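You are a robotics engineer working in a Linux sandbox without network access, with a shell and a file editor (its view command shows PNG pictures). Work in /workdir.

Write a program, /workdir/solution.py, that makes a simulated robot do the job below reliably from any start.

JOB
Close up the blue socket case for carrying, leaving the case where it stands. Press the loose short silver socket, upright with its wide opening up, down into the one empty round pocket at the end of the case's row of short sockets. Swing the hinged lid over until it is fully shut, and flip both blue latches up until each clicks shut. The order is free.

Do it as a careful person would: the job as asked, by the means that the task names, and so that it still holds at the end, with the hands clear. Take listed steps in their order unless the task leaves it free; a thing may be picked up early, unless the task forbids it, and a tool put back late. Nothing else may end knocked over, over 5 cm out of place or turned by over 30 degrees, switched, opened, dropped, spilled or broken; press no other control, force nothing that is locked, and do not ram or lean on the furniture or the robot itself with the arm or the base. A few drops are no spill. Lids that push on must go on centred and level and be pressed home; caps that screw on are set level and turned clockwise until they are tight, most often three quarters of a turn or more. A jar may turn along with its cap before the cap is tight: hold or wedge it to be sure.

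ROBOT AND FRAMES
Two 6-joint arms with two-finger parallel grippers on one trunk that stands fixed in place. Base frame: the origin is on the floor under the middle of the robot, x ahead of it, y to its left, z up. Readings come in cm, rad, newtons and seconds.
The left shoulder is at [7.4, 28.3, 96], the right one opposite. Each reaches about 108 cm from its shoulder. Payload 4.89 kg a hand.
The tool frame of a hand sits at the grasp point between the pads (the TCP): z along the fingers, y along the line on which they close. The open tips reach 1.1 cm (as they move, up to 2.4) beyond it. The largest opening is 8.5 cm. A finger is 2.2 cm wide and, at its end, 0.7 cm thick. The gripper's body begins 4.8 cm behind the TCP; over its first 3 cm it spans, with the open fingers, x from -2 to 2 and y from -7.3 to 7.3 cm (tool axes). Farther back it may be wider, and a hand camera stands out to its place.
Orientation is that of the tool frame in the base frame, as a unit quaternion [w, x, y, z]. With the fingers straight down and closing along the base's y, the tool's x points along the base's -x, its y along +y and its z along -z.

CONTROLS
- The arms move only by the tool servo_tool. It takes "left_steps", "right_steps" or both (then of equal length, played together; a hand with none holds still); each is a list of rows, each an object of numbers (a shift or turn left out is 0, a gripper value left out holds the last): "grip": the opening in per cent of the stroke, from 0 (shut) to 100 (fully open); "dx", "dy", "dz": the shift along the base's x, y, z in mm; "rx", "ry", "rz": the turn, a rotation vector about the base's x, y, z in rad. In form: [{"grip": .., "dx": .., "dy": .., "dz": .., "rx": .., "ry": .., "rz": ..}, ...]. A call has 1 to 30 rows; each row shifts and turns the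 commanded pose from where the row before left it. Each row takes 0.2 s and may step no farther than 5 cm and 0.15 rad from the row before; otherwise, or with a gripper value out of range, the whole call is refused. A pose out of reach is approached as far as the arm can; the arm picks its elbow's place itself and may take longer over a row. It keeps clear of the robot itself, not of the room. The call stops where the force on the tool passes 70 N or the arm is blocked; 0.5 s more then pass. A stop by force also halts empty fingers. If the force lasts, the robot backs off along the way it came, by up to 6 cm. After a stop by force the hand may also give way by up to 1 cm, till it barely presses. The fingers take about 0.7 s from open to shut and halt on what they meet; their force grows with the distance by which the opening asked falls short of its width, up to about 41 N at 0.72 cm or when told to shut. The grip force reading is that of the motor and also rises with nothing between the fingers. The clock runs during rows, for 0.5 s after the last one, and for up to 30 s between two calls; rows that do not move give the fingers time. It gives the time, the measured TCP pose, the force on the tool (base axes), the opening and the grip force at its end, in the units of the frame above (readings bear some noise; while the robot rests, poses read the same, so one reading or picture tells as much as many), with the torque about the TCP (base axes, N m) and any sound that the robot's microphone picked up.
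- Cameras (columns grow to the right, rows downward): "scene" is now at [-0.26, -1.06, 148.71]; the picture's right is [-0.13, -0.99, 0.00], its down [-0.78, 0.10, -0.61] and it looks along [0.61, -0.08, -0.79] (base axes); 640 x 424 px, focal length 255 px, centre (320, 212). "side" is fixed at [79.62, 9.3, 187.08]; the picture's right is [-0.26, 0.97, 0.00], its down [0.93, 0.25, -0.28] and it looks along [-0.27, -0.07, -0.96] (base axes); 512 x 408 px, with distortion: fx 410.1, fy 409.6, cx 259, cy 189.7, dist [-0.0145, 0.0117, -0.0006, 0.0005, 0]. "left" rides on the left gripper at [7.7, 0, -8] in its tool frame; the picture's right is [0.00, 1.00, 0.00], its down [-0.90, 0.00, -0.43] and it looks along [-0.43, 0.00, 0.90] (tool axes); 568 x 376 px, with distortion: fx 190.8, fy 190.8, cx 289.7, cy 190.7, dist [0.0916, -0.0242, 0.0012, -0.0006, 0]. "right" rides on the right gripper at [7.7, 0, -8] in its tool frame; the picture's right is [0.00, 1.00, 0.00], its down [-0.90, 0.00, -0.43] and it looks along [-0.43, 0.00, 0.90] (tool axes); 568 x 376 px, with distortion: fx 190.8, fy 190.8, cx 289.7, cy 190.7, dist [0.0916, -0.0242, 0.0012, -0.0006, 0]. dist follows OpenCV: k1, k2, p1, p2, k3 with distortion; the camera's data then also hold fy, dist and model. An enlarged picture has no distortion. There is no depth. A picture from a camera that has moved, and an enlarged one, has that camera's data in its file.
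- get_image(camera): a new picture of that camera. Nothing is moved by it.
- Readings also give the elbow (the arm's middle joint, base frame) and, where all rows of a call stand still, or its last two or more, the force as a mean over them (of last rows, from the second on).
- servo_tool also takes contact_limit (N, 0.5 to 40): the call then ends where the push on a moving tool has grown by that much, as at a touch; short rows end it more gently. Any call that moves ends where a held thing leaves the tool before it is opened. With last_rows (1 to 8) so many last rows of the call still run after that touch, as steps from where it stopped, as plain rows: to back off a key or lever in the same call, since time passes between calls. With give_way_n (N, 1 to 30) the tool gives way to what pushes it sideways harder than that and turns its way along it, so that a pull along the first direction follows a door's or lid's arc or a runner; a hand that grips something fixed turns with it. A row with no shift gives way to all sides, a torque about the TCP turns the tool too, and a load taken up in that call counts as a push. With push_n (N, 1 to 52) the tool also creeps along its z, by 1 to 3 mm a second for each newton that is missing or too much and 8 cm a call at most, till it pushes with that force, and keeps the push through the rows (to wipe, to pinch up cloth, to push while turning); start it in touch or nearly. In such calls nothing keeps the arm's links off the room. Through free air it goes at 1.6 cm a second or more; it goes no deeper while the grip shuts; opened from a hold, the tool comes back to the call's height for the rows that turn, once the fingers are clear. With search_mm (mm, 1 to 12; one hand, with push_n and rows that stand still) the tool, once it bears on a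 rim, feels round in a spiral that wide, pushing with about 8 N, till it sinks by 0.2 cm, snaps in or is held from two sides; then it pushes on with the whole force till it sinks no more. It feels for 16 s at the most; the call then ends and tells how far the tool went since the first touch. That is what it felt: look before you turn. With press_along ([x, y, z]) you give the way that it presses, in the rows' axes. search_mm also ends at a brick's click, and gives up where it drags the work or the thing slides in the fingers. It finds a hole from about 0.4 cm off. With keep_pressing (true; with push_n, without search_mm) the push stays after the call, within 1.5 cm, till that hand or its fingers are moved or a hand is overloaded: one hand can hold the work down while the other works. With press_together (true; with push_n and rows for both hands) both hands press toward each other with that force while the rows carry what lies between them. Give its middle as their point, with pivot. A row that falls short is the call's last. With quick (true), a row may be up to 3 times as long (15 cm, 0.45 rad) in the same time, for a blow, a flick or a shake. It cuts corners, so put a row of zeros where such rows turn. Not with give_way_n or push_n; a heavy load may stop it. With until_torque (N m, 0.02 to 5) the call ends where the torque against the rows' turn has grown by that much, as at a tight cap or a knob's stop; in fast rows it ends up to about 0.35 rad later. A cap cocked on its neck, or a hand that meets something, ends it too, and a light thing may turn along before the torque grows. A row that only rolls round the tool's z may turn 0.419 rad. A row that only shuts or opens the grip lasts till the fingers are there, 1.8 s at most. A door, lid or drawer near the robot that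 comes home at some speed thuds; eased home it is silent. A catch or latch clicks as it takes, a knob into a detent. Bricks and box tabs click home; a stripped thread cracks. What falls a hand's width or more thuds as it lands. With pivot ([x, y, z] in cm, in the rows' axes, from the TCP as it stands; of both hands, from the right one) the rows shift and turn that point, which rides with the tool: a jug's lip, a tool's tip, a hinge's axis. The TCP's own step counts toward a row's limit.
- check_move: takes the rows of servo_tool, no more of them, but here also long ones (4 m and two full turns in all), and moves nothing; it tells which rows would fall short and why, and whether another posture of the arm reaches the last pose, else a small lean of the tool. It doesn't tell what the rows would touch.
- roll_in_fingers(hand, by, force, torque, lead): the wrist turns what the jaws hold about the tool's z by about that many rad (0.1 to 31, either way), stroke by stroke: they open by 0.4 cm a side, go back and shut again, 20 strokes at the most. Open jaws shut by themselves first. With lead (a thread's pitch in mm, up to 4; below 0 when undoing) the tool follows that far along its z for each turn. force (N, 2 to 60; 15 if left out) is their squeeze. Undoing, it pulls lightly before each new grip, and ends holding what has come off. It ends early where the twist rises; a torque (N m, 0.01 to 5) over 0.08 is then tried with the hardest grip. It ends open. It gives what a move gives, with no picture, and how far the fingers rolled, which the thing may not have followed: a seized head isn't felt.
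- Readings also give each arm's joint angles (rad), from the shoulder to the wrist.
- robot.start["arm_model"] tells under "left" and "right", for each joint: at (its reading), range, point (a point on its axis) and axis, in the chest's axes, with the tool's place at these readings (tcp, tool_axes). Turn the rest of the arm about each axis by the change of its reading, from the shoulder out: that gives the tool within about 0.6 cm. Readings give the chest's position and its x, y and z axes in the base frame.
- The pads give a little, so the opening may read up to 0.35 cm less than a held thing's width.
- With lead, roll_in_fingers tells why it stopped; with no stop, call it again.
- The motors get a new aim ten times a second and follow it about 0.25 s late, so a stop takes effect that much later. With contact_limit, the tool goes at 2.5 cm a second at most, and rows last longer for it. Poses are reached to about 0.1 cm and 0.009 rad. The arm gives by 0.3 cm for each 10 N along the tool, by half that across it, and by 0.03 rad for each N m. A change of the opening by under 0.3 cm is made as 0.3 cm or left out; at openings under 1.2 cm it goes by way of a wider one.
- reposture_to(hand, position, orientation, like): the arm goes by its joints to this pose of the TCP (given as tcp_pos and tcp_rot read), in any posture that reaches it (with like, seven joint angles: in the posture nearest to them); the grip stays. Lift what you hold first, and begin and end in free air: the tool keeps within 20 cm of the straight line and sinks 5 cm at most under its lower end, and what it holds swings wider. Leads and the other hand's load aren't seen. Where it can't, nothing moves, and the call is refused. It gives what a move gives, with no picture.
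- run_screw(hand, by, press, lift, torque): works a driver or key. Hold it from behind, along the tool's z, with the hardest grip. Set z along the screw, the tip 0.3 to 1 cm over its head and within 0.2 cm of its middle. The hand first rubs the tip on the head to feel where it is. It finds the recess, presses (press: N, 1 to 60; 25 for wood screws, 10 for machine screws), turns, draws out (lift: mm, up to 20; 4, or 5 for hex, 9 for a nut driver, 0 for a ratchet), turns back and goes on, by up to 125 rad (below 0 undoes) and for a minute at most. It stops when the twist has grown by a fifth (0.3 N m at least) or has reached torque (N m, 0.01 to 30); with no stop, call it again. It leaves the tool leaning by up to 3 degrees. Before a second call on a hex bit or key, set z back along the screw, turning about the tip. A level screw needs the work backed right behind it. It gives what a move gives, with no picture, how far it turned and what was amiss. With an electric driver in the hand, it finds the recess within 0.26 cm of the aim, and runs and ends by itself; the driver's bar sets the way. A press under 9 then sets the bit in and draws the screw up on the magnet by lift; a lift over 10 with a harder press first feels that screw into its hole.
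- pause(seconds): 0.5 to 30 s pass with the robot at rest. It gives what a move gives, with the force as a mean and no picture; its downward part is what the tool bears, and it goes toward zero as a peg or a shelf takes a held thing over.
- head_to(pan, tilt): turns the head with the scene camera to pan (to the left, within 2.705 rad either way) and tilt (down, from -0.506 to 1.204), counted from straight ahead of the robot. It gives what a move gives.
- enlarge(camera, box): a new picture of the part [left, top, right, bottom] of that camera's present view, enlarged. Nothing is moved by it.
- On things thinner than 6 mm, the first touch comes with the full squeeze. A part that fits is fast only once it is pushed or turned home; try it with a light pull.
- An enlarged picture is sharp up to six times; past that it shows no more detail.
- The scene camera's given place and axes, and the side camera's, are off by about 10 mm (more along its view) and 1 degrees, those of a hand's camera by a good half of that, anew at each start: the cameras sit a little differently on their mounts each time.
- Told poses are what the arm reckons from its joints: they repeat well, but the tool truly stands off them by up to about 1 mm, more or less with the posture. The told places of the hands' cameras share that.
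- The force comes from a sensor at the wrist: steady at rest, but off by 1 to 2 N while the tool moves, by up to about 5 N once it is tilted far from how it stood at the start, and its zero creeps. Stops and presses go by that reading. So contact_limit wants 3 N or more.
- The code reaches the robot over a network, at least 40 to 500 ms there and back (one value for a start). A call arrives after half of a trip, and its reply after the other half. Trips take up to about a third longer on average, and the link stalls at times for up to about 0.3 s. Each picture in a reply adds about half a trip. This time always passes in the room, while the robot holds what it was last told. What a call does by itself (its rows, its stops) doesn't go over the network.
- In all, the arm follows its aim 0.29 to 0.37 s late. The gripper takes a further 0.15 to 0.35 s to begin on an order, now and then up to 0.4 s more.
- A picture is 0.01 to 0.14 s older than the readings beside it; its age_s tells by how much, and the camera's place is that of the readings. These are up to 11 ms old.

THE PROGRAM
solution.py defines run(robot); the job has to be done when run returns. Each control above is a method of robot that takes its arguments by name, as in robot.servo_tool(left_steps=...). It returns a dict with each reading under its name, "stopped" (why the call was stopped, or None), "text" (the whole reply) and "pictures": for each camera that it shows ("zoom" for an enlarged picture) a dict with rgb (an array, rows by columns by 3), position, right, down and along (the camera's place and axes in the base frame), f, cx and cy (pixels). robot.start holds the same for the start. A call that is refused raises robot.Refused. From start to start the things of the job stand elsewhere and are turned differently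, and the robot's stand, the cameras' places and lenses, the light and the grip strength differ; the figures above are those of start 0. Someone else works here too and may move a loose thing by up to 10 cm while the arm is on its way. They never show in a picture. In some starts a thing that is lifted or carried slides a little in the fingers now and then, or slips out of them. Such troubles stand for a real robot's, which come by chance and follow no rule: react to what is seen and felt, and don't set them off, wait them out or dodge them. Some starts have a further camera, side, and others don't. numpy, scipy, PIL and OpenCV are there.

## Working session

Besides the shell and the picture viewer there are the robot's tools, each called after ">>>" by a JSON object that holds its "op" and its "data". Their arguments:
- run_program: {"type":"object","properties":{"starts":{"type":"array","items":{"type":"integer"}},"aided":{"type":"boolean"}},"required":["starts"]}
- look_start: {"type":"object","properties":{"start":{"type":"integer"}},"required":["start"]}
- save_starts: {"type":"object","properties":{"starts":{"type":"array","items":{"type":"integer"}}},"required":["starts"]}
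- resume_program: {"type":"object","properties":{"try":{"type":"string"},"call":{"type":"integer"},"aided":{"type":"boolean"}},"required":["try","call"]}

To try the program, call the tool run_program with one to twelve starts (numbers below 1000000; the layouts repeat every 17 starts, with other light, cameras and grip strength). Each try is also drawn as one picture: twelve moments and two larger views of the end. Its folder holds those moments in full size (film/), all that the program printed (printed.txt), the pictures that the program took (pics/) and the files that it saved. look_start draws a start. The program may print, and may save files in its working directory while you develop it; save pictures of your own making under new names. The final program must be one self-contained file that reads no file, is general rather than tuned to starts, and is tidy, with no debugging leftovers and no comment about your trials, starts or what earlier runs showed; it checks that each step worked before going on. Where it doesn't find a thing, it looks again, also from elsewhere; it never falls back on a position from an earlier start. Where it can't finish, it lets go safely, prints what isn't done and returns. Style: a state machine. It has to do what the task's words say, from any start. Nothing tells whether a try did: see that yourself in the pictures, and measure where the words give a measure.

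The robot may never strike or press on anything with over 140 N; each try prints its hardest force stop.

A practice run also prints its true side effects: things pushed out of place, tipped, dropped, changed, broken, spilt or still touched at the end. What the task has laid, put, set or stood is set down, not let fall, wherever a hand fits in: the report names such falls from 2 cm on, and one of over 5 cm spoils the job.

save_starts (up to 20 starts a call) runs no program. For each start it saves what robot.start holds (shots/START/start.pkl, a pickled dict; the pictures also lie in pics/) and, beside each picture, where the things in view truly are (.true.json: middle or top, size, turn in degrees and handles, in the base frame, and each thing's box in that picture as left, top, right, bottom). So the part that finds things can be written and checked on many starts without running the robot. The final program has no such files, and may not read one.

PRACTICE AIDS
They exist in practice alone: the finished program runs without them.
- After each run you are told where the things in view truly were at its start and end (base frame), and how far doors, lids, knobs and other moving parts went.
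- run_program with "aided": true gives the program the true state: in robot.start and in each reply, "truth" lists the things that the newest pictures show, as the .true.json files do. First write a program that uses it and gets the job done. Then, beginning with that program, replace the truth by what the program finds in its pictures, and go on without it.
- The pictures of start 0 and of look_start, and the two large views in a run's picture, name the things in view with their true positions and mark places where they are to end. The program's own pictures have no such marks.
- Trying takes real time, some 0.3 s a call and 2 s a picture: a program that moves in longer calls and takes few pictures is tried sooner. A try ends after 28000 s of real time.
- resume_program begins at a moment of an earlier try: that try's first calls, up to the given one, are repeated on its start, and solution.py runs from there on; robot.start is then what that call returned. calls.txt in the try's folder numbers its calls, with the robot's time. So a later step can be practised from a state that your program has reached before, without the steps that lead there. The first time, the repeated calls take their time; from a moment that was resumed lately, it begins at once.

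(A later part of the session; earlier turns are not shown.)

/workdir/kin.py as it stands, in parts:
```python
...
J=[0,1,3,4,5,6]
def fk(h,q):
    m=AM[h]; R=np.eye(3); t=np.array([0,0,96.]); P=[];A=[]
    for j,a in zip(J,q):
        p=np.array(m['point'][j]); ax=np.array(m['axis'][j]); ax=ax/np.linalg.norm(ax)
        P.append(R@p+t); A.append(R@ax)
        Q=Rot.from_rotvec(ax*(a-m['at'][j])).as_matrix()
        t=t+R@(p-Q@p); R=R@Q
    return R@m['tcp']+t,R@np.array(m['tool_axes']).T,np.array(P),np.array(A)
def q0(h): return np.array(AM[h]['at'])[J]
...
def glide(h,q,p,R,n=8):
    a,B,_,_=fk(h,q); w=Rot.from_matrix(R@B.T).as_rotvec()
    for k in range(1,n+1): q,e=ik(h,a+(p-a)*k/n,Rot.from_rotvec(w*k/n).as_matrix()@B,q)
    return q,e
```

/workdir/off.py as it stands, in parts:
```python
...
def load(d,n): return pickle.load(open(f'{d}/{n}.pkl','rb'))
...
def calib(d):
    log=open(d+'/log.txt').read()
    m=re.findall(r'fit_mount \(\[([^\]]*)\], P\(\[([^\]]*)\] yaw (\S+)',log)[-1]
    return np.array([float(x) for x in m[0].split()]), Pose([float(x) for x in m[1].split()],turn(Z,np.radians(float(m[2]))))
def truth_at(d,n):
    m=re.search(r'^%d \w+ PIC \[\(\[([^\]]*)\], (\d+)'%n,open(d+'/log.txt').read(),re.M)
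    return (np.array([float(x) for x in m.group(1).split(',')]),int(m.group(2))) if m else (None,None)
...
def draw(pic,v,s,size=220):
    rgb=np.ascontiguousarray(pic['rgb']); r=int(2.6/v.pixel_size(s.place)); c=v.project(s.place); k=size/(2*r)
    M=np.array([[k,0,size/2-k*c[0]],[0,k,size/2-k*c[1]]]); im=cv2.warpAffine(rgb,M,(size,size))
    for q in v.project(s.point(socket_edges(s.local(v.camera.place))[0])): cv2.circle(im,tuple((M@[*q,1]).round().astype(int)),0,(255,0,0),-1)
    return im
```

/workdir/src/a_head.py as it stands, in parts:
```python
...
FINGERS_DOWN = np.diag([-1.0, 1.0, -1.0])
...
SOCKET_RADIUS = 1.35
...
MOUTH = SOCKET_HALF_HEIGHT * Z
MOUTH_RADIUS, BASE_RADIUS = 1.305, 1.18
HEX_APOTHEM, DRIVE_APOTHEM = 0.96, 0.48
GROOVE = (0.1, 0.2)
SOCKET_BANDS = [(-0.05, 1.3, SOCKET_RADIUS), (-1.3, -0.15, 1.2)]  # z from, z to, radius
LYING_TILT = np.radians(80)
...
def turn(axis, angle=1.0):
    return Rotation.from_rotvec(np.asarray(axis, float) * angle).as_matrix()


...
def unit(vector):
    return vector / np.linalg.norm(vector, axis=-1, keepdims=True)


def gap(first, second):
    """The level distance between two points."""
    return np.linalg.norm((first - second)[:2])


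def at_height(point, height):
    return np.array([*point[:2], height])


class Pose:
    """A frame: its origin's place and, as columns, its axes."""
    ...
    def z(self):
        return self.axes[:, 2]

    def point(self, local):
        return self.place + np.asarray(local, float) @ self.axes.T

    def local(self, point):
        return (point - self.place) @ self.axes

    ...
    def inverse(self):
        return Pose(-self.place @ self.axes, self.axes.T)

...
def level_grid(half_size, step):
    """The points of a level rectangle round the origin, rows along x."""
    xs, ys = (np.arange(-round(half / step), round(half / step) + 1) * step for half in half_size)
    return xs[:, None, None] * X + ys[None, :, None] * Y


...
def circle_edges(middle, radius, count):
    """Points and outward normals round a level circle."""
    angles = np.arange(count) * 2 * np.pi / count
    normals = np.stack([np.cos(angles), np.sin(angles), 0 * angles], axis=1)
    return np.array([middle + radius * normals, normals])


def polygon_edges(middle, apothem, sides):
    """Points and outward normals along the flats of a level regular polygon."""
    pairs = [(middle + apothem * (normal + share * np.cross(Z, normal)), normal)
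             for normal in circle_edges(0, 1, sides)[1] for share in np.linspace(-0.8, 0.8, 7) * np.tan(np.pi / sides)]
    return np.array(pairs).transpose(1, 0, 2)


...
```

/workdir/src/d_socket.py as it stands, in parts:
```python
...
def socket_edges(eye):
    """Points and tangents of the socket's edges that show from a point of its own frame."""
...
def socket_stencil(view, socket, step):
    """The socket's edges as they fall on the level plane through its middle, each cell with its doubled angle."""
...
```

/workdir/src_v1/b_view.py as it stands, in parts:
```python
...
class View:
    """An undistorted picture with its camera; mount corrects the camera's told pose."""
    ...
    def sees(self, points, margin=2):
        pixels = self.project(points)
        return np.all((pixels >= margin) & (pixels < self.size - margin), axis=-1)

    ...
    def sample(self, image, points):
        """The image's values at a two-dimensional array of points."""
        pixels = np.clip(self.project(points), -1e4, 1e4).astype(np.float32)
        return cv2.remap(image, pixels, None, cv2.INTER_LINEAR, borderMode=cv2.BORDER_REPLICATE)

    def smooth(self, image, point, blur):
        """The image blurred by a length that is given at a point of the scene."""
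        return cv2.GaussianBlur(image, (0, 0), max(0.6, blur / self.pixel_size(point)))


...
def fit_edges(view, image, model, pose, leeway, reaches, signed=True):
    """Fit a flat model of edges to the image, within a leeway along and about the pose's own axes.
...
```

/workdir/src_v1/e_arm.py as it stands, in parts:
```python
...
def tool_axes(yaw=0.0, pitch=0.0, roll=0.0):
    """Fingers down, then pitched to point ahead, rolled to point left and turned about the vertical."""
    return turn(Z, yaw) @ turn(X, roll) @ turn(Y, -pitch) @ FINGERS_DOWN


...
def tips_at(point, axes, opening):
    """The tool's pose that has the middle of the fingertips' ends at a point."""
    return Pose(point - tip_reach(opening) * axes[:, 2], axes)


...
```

View /workdir/tmp/a.png

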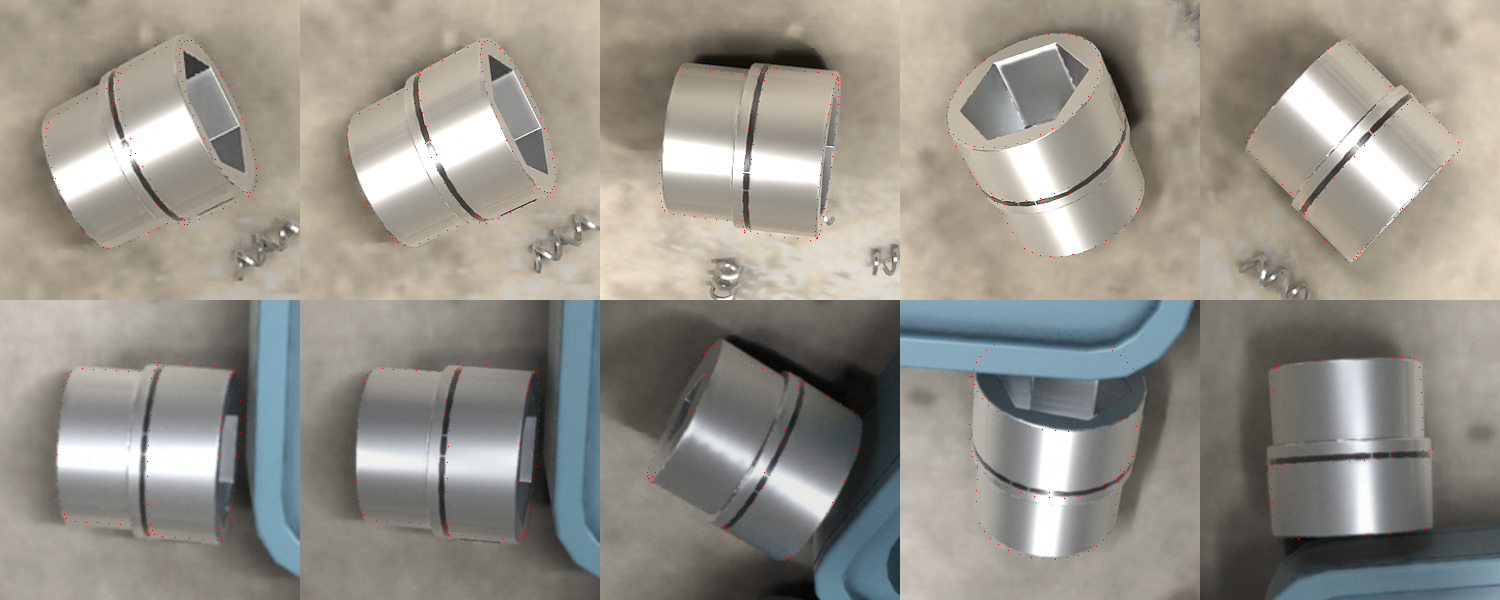

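```bash
cd /workdir && nproc && cat > t13.py <<'E'
from off import *
import off,os
from multiprocessing import Pool
cv2.setNumThreads(1)
def match2(view, middle, reach, step, choices, K=3.0, HP=0, BL=0.8, W=1):
    margin = round(2.5 / step)
    grid = middle + level_grid((reach + margin * step,) * 2, step)
    rise = np.gradient(cv2.GaussianBlur(view.sample(view.smooth(view.grey, middle, 0.3 * step), grid), (0, 0), BL))
    rise = rise[0] + 1j * rise[1]
    runs = rise ** 2 / (np.abs(rise) ** 2 + K ** 2) * view.sees(grid)
    parts=[runs.real.astype(np.float32),runs.imag.astype(np.float32)]
    if HP: parts=[p-W*cv2.GaussianBlur(p,(0,0),HP/step) for p in parts]
    inner = np.s_[margin:-margin, margin:-margin]; out=[]
    for axes in choices:
        st = socket_stencil(view, Pose(middle, axes), step)
        sc=(cv2.filter2D(parts[0],-1,st.real)+cv2.filter2D(parts[1],-1,st.imag))[inner]
        at = np.unravel_index(np.argmax(sc), sc.shape); out.append((Pose(grid[inner][at], axes), float(sc[at])))
    return sorted(out,key=lambda p:-p[1])
WIDE=[(d,14) for d in sorted(glob.glob('runs/019*')+glob.glob('runs/020*'))][::2]+[('runs/020_start11',n) for n in (25,27,31,35)]+[('runs/020_start13',n) for n in (25,29)]
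def wide(a):
    (d,n),kw=a; mount,case=calib(d); v=View(load(d,'p%03d'%n)['pic'],mount); p,tilt=truth_at(d,n); z=case.place[2]+1.3
    ray=v.camera.z; mid=v.camera.place+ray*(z-v.camera.place[2])/ray[2]
    tiles=mid+level_grid((20,20),5).reshape(-1,3); T=F=0
    for t in tiles[v.sees(tiles,-20)]:
        s,sc=match2(v,t,2.6,0.1,RESTING,**kw)[0]; l=case.local(s.place)
        if gap(s.place,p)<0.6: T=max(T,sc)
        elif gap(s.place,p)>2.5 and abs(l[1])>14: F=max(F,sc)
    return T,F
ZOOM=[(d,src,n) for d,src in (('runs/021_start13','runs/020_start13'),('runs/022_start11','runs/020_start11')) for n in (3,5,7,9,11)]+[(d,d,16) for d in sorted(glob.glob('runs/020*'))[:4]]+[('runs/020_start11',)*2+(37,),('runs/020_start11',)*2+(41,),('runs/020_start13',)*2+(27,),('runs/020_start13',)*2+(31,)]
def zoom(a):
    (d,src,n),kw=a; mount,case=calib(src); v=View(load(d,'p%03d'%n)['pic'],mount); z=case.place[2]+1.3
    ray=v.camera.z; mid=v.camera.place+ray*(z-v.camera.place[2])/ray[2]
    p,_=truth_at(d,n)
    if n<20: mid=at_height(p,z)+[.3,-.2,0]
    else:
        q=v.camera.point([(284-v.centre[0])/v.focal,(188-v.centre[1])/v.focal,1])-v.camera.place; mid=v.camera.place+q*(z-v.camera.place[2])/q[2]
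    r=match2(v,mid,1.5,0.06,RESTING,**kw)
    return r[0][1],[sc for s,sc in r if s.z@r[0][0].z<0.7][0]
if __name__=='__main__':
  with Pool(8) as P:
    for kw in eval(sys.argv[1]):
        print(kw)
        if 'w' in sys.argv[2]: r=np.array(P.map(wide,[(w,kw) for w in WIDE])); print(r.T)
        r=np.array(P.map(zoom,[(w,kw) for w in ZOOM])); print(r.T)
E
time python t13.py "[{},dict(HP=0.3),dict(HP=0.3,K=2),dict(HP=0.2,K=1.5)]" w
```

```text
2
{}
[[0.62 0.88 0.73 0.74 0.7  0.74 0.82 0.   0.   0.   0.   0.   0.5  0.  ]
 [0.35 0.3  0.26 0.27 0.3  0.25 0.28 0.3  0.33 0.27 0.49 0.54 0.43 0.51]]
[[0.55 0.53 0.66 0.66 0.64 0.57 0.58 0.68 0.49 0.76 0.65 0.63 0.63 0.62 0.42 0.48 0.35 0.47]
 [0.41 0.41 0.32 0.48 0.5  0.41 0.39 0.31 0.39 0.46 0.53 0.51 0.43 0.45 0.39 0.46 0.34 0.42]]
{'HP': 0.3}
[[0.32 0.4  0.   0.28 0.35 0.36 0.34 0.   0.3  0.   0.   0.   0.34 0.  ]
 [0.22 0.22 0.21 0.23 0.23 0.22 0.26 0.23 0.22 0.22 0.26 0.23 0.23 0.27]]
[[0.44 0.41 0.56 0.45 0.59 0.43 0.44 0.54 0.36 0.68 0.33 0.34 0.34 0.35 0.17 0.22 0.17 0.24]
 [0.29 0.28 0.3  0.34 0.35 0.25 0.28 0.21 0.25 0.32 0.25 0.27 0.22 0.23 0.17 0.21 0.15 0.16]]
{'HP': 0.3, 'K': 2}
[[0.33 0.39 0.   0.29 0.36 0.36 0.33 0.   0.31 0.   0.   0.   0.35 0.  ]
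 [0.25 0.25 0.25 0.26 0.28 0.26 0.31 0.28 0.23 0.25 0.29 0.25 0.26 0.29]]
[[0.47 0.43 0.58 0.46 0.61 0.44 0.45 0.56 0.38 0.69 0.34 0.35 0.36 0.37 0.19 0.22 0.18 0.23]
 [0.32 0.31 0.33 0.35 0.36 0.26 0.31 0.23 0.26 0.33 0.28 0.29 0.24 0.24 0.18 0.2  0.18 0.17]]
{'HP': 0.2, 'K': 1.5}
[[0.25 0.28 0.   0.21 0.27 0.27 0.22 0.   0.25 0.   0.   0.   0.26 0.  ]
 [0.22 0.23 0.22 0.24 0.26 0.24 0.29 0.26 0.22 0.23 0.21 0.22 0.23 0.24]]
[[0.39 0.35 0.46 0.35 0.5  0.35 0.36 0.45 0.31 0.57 0.28 0.28 0.3  0.31 0.17 0.17 0.16 0.19]
 [0.27 0.27 0.27 0.32 0.28 0.22 0.25 0.18 0.23 0.28 0.24 0.27 0.21 0.21 0.15 0.14 0.15 0.16]]
real	3m12.983s
user	6m20.926s
sys	0m0.278s
```

```bash
cd /workdir && cat > t14.py <<'E'
from off import *
import t13
from multiprocessing import Pool
cv2.setNumThreads(1)
def stencil2(view,socket,step,gw,GZ):
    def cast(local):
        rays = socket.point(local) - view.camera.place
        return view.camera.place + rays * (socket.place - view.camera.place)[2] / rays[:, 2:] - socket.place
    eye=socket.local(view.camera.place)
    points, tangents = socket_edges(eye)
    g=(np.abs(points[:,2]-GROOVE[0])<1e-6)|(np.abs(points[:,2]-GROOVE[1])<1e-6)
    runs = unit(cast(points + 0.01 * tangents) - cast(points)); n=(runs[:,0]+1j*runs[:,1])*1j
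    q=cast(points); ax=cast(points+0.01*Z)-q; ax=ax[:,0]+1j*ax[:,1]; n=n*np.sign((n*ax.conj()).real)
    sg=np.where(points[:,2]>0.15,1,-1); c=cast(np.where(g[:,None],points*[1,1,0]+GZ*Z,points))
    c[g,0]+=(sg*n.real)[g]*step*1.0; c[g,1]+=(sg*n.imag)[g]*step*1.0
    cells=np.round(c[:,:2]/step).astype(int); half=np.abs(cells).max(); st=np.zeros((2,2*half+1,2*half+1),np.complex64)
    tot=(~g).sum()+gw*g.sum()
    np.add.at(st[0],tuple(cells[~g].T+half),n[~g]**2/tot); np.add.at(st[1],tuple(cells[g].T+half),gw*(sg*n)[g]/tot)
    return st
def match2(view, middle, reach, step, choices, K=3.0, HP=0, BL=0.8, W=1,gw=1,GZ=0.15):
    margin = round(2.5 / step)
    grid = middle + level_grid((reach + margin * step,) * 2, step)
    rise = np.gradient(cv2.GaussianBlur(view.sample(view.smooth(view.grey, middle, 0.3 * step), grid), (0, 0), BL))
    rise = rise[0] + 1j * rise[1]
    u = rise / np.sqrt(np.abs(rise) ** 2 + K ** 2) * view.sees(grid); runs=u*u
    parts=[x.astype(np.float32) for x in (runs.real,runs.imag,u.real,u.imag)]
    if HP: parts[:2]=[p-W*cv2.GaussianBlur(p,(0,0),HP/step) for p in parts[:2]]
    inner = np.s_[margin:-margin, margin:-margin]; out=[]
    for axes in choices:
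        st = stencil2(view, Pose(middle, axes), step,gw,GZ)
        sc=sum(cv2.filter2D(p,-1,k) for p,k in zip(parts,(st[0].real,st[0].imag,st[1].real,st[1].imag)))[inner]
        at = np.unravel_index(np.argmax(sc), sc.shape); out.append((Pose(grid[inner][at], axes), float(sc[at])))
    return sorted(out,key=lambda p:-p[1])
t13.match2=match2
if __name__=='__main__':
  with Pool(2) as P:
    for kw in eval(sys.argv[1]):
        print(kw)
        r=np.array(P.map(t13.zoom,[(w,kw) for w in t13.ZOOM])); print(r.T)
E
time python t14.py "[{},dict(K=2),dict(K=5),dict(GZ=0.1),dict(GZ=0.2),dict(HP=0.6),dict(HP=0.6,K=2)]"
```

```text
{}
[[0.58 0.59 0.71 0.71 0.69 0.63 0.63 0.72 0.54 0.83 0.6  0.59 0.67 0.61 0.38 0.37 0.32 0.34]
 [0.33 0.32 0.28 0.37 0.41 0.32 0.32 0.31 0.33 0.45 0.48 0.46 0.42 0.37 0.35 0.34 0.29 0.3 ]]
{'K': 2}
[[0.62 0.62 0.73 0.73 0.7  0.65 0.65 0.75 0.55 0.84 0.64 0.62 0.73 0.66 0.43 0.4  0.34 0.35]
 [0.35 0.36 0.31 0.39 0.43 0.34 0.35 0.33 0.36 0.47 0.53 0.5  0.47 0.41 0.38 0.37 0.33 0.32]]
{'K': 5}
[[0.51 0.54 0.68 0.66 0.65 0.58 0.58 0.66 0.51 0.78 0.52 0.52 0.57 0.51 0.32 0.31 0.28 0.3 ]
 [0.3  0.27 0.26 0.32 0.39 0.29 0.27 0.27 0.3  0.4  0.39 0.39 0.33 0.29 0.29 0.31 0.24 0.27]]
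{'GZ': 0.1}
[[0.61 0.52 0.71 0.65 0.71 0.59 0.56 0.73 0.5  0.83 0.58 0.57 0.65 0.61 0.37 0.37 0.32 0.35]
 [0.31 0.37 0.33 0.36 0.44 0.33 0.32 0.27 0.3  0.45 0.49 0.47 0.4  0.36 0.33 0.37 0.3  0.3 ]]
{'GZ': 0.2}
[[0.57 0.56 0.64 0.67 0.62 0.56 0.55 0.64 0.51 0.7  0.6  0.59 0.67 0.6  0.4  0.37 0.32 0.32]
 [0.31 0.32 0.29 0.38 0.42 0.31 0.32 0.3  0.36 0.45 0.53 0.47 0.44 0.39 0.36 0.35 0.3  0.31]]
{'HP': 0.6}
[[0.53 0.54 0.69 0.63 0.66 0.54 0.55 0.69 0.48 0.78 0.47 0.47 0.56 0.5  0.22 0.26 0.22 0.25]
 [0.29 0.33 0.31 0.29 0.37 0.3  0.27 0.27 0.27 0.41 0.37 0.37 0.33 0.27 0.21 0.24 0.18 0.19]]
{'HP': 0.6, 'K': 2}
[[0.56 0.56 0.71 0.65 0.67 0.55 0.56 0.71 0.49 0.79 0.49 0.49 0.59 0.54 0.25 0.28 0.23 0.26]
 [0.3  0.37 0.34 0.3  0.38 0.31 0.29 0.28 0.27 0.42 0.4  0.39 0.36 0.3  0.23 0.26 0.21 0.2 ]]
real	0m21.000s
user	0m39.061s
sys	0m0.189s
```

```bash
cd /workdir && cat > src/d_socket.py <<'E'


# ---------------------------------------------------------------- seeing the socket

RIM_EDGES = circle_edges(MOUTH, MOUTH_RADIUS, 42)
HEX_EDGES = polygon_edges(MOUTH, HEX_APOTHEM, 6)
BASE_EDGES = circle_edges(-MOUTH, BASE_RADIUS, 36)
DRIVE_EDGES = polygon_edges(-MOUTH, DRIVE_APOTHEM, 4)
GROOVE_EDGES = circle_edges(GROOVE, SOCKET_RADIUS, 72)


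def postures(tilts, yaws=(0,), rolls=(0,)):
    return [turn(Z, yaw) @ turn(Y, tilt) @ turn(Z, roll)
            for tilt, yaw, roll in product(tilts, np.radians(yaws), np.radians(rolls))]


UPRIGHT = postures([0], rolls=range(0, 60, 10))
RESTING = UPRIGHT + postures([LYING_TILT], range(0, 360, 10)) + postures([np.pi], rolls=range(0, 90, 15))


def socket_lines(eye):
    """The socket's edges and its dark groove as they show from a point of its own frame, as points and tangents."""
    def shown(ring, whole=False):
        points, normals = ring[:, whole | (np.sum(unit(eye - ring[0]) * ring[1], axis=1) > 0.15)]
        return np.array([points, np.cross(Z, normals)])

    facing, sideways = unit(eye)[2], np.cross(Z, unit(eye))
    edges = [shown(RIM_EDGES, facing > 0.1), shown(BASE_EDGES, facing < -0.1)]
    if abs(facing) > 0.6:
        edges.append(shown(HEX_EDGES if facing > 0 else DRIVE_EDGES, True))
    edges += [[[side * radius * unit(sideways) + z * Z], [Z]] for low, high, radius in SOCKET_BANDS for side in (-1, 1)
              for z in np.linspace(low + 0.1, high - 0.1, int(7 * np.linalg.norm(sideways)))]
    return np.concatenate(edges, axis=1), shown(GROOVE_EDGES)


def line_stencil(view, socket, lines, step):
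    """Lines of the socket as they fall on the level plane through its middle: each cell has its normal, squared."""
    def cast(local):
        rays = socket.point(local) - view.camera.place
        return view.camera.place + rays * (socket.place - view.camera.place)[2] / rays[:, 2:] - socket.place

    points = cast(lines[0])
    normals = unit(cast(lines[0] + 0.01 * lines[1]) - points) @ [1j, -1, 0]
    cells = np.round(points[:, :2] / step).astype(int)
    half = np.abs(cells).max(initial=0)
    stencil = np.zeros((2 * half + 1,) * 2, np.complex64)
    np.add.at(stencil, tuple(cells.T + half), normals ** 2)
    return stencil


def slope(flat):
    along_x, along_y = np.gradient(flat)
    return along_x + 1j * along_y


def match_socket(view, middle, reach, step, choices):
    """The socket's pose and score where, in one of the chosen postures, it fits best level with a point."""
    margin = round(2.5 / step)
    grid = middle + level_grid((reach + margin * step,) * 2, step)
    rise = slope(cv2.GaussianBlur(view.sample(view.smooth(view.grey, middle, 0.3 * step), grid), (0, 0), 0.8))
    bend = slope(rise)
    features = np.array([rise ** 2 / (abs(rise) ** 2 + 9), bend / np.hypot(abs(bend), 3)]) * view.sees(grid)
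    inner = np.s_[margin:-margin, margin:-margin]
    best = (None, -1.0)
    for axes in choices:
        socket = Pose(middle, axes)
        kinds = socket_lines(socket.local(view.camera.place))
        stencils = [line_stencil(view, socket, lines, step) for lines in kinds]
        scores = sum(cv2.filter2D(part(feature), -1, part(stencil))[inner]
                     for feature, stencil in zip(features, stencils) for part in (np.real, np.imag))
        scores /= sum(len(lines[0]) for lines in kinds)
        at = np.unravel_index(np.argmax(scores), scores.shape)
        if scores[at] > best[1]:
            best = (Pose(grid[inner][at], axes), float(scores[at]))
    return best


def scan_sockets(view, middle, choices):
    """The best (socket, score) pair of each tile in view round a point, best first."""
    tiles = middle + level_grid((20, 20), 5).reshape(-1, 3)
    found = [match_socket(view, tile, 2.6, 0.1, choices) for tile in tiles[view.sees(tiles, -20)]]
    return sorted(found, key=lambda pair: -pair[1])


def fit_mouth(view, socket, depth, tilt):
    """The socket's pose from the edges of its mouth, and the share of them that agree."""
    mouth = Pose(MOUTH)
    model = mouth.inverse().edges(np.concatenate([RIM_EDGES, HEX_EDGES], axis=1))
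    leeway = (0.5, 0.5, depth, tilt, tilt, 1.0)
    fitted, support = fit_edges(view, view.grey, model, socket @ mouth, leeway, (0.18, 0.14, 0.1, 0.08), signed=False)
    return fitted @ mouth.inverse(), support
E
sed -i 's/^GROOVE = (0.1, 0.2)/GROOVE = 0.15 * Z/' src/a_head.py
sed -i 's/socket_edges(s.local(v.camera.place))\[0\]/np.concatenate(socket_lines(s.local(v.camera.place)),axis=1)[0]/' off.py
cat > t14.py <<'E'
from off import *
import t13
from multiprocessing import Pool
cv2.setNumThreads(1)
def match2(view, middle, reach, step, choices):
    a=match_socket(view, middle, reach, step, choices)
    return [a,match_socket(view, middle, reach, step, [c for c in choices if c[:,2]@a[0].z<0.7])]
t13.match2=match2
if __name__=='__main__':
  with Pool(2) as P:
        r=np.array(P.map(t13.zoom,[(w,{}) for w in t13.ZOOM])); print(r.T)
E
time python t14.py
```

```text
[[0.61 0.63 0.73 0.72 0.69 0.65 0.65 0.73 0.58 0.84 0.61 0.62 0.68 0.64 0.36 0.46 0.34 0.39]
 [0.43 0.4  0.32 0.42 0.5  0.38 0.35 0.31 0.36 0.45 0.51 0.48 0.42 0.38 0.36 0.39 0.31 0.32]]
real	0m5.151s
user	0m9.522s
sys	0m0.081s
```

```bash
cd /workdir && cat > t15.py <<'E'
from off import *
exec(open('src/e_arm.py').read())
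import kin
q=kin.q0('right')
for sx,sy in [(72,-25),(72,-15),(82,-25),(82,-15),(86,-12)]:
  for dy in (-0.4,0,0.4):
    q1,_=kin.glide('right',q,np.array([sx-5,sy,100.]),FINGERS_DOWN); out=[]
    for p in (-48,32):
        ax=tool_axes(-np.pi/2+dy,np.radians(p)); P=tips_at(np.array([sx,sy,79.3]),ax,2.7)
        q2,e0=kin.glide('right',q1,P.place+[0,0,15],ax); q2,e=kin.glide('right',q2,P.place,ax); J=kin.fk('right',q2)[2]
        out.append('e %.1f %.1f q %s z %s'%(e0,e,q2[3:],J[3:,2]-78))
    print(sx,sy,dy,' | '.join(out))
E
python t15.py
```

```text
72 -25 -0.4 e 0.0 0.0 q [2.76 0.75 1.79] z [17.42 17.42 12.35] | e 0.0 0.0 q [1.71 2.02 2.27] z [27.21 27.21 15.31]
72 -25 0 e 0.0 0.0 q [2.12 0.77 1.21] z [21.64 21.64 12.35] | e 0.0 0.0 q [2.04 2.11 1.87] z [25.35 25.35 15.31]
72 -25 0.4 e 0.0 0.0 q [1.61 0.91 0.78] z [24.34 24.34 12.35] | e 0.0 0.0 q [2.42 2.12 1.41] z [22.92 22.92 15.31]
72 -15 -0.4 e 0.0 0.0 q [2.95 0.79 2.03] z [15.73 15.73 12.35] | e 0.0 0.0 q [1.54 1.97 2.4 ] z [27.69 27.69 15.31]
72 -15 0 e 0.0 0.0 q [2.31 0.74 1.43] z [20.06 20.06 12.35] | e 0.0 0.0 q [1.85 2.08 2.01] z [26.06 26.06 15.31]
72 -15 0.4 e 0.0 0.0 q [1.72 0.84 0.93] z [23.47 23.47 12.35] | e 0.0 0.0 q [2.23 2.13 1.57] z [23.77 23.77 15.31]
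82 -25 -0.4 e 0.0 0.0 q [2.63 0.75 1.84] z [17.03 17.03 12.35] | e 0.0 0.0 q [1.47 2.02 2.25] z [27.1  27.1  15.31]
82 -25 0 e 0.0 0.0 q [1.97 0.76 1.26] z [21.32 21.32 12.35] | e 0.0 0.0 q [1.86 2.11 1.83] z [25.16 25.16 15.31]
82 -25 0.4 e 0.0 0.0 q [1.39 0.9  0.8 ] z [24.2  24.2  12.35] | e 0.0 0.0 q [2.27 2.12 1.37] z [22.71 22.71 15.31]
82 -15 -0.4 e 0.0 0.0 q [2.78 0.79 2.05] z [15.62 15.62 12.35] | e 17.7 0.0 q [1.2  1.99 2.36] z [27.55 27.55 15.31]
82 -15 0 e 0.0 0.0 q [2.13 0.74 1.45] z [19.93 19.93 12.35] | e 0.0 0.0 q [1.66 2.09 1.97] z [25.83 25.83 15.31]
82 -15 0.4 e 0.0 0.0 q [1.49 0.84 0.94] z [23.42 23.42 12.35] | e 0.0 0.0 q [2.09 2.13 1.51] z [23.47 23.47 15.31]
86 -12 -0.4 e 0.0 0.0 q [2.73 0.81 2.11] z [15.24 15.24 12.35] | e 57.8 62.1 q [-1.15  2.58  2.2 ] z [-13.86 -13.86  -8.52]
86 -12 0 e 0.0 0.0 q [2.08 0.73 1.51] z [19.47 19.47 12.35] | e 14.4 0.0 q [1.4  2.09 1.98] z [25.92 25.92 15.31]
86 -12 0.4 e 0.0 0.0 q [1.37 0.82 0.99] z [23.14 23.14 12.35] | e 0.0 0.0 q [1.94 2.13 1.53] z [23.58 23.58 15.31]
```

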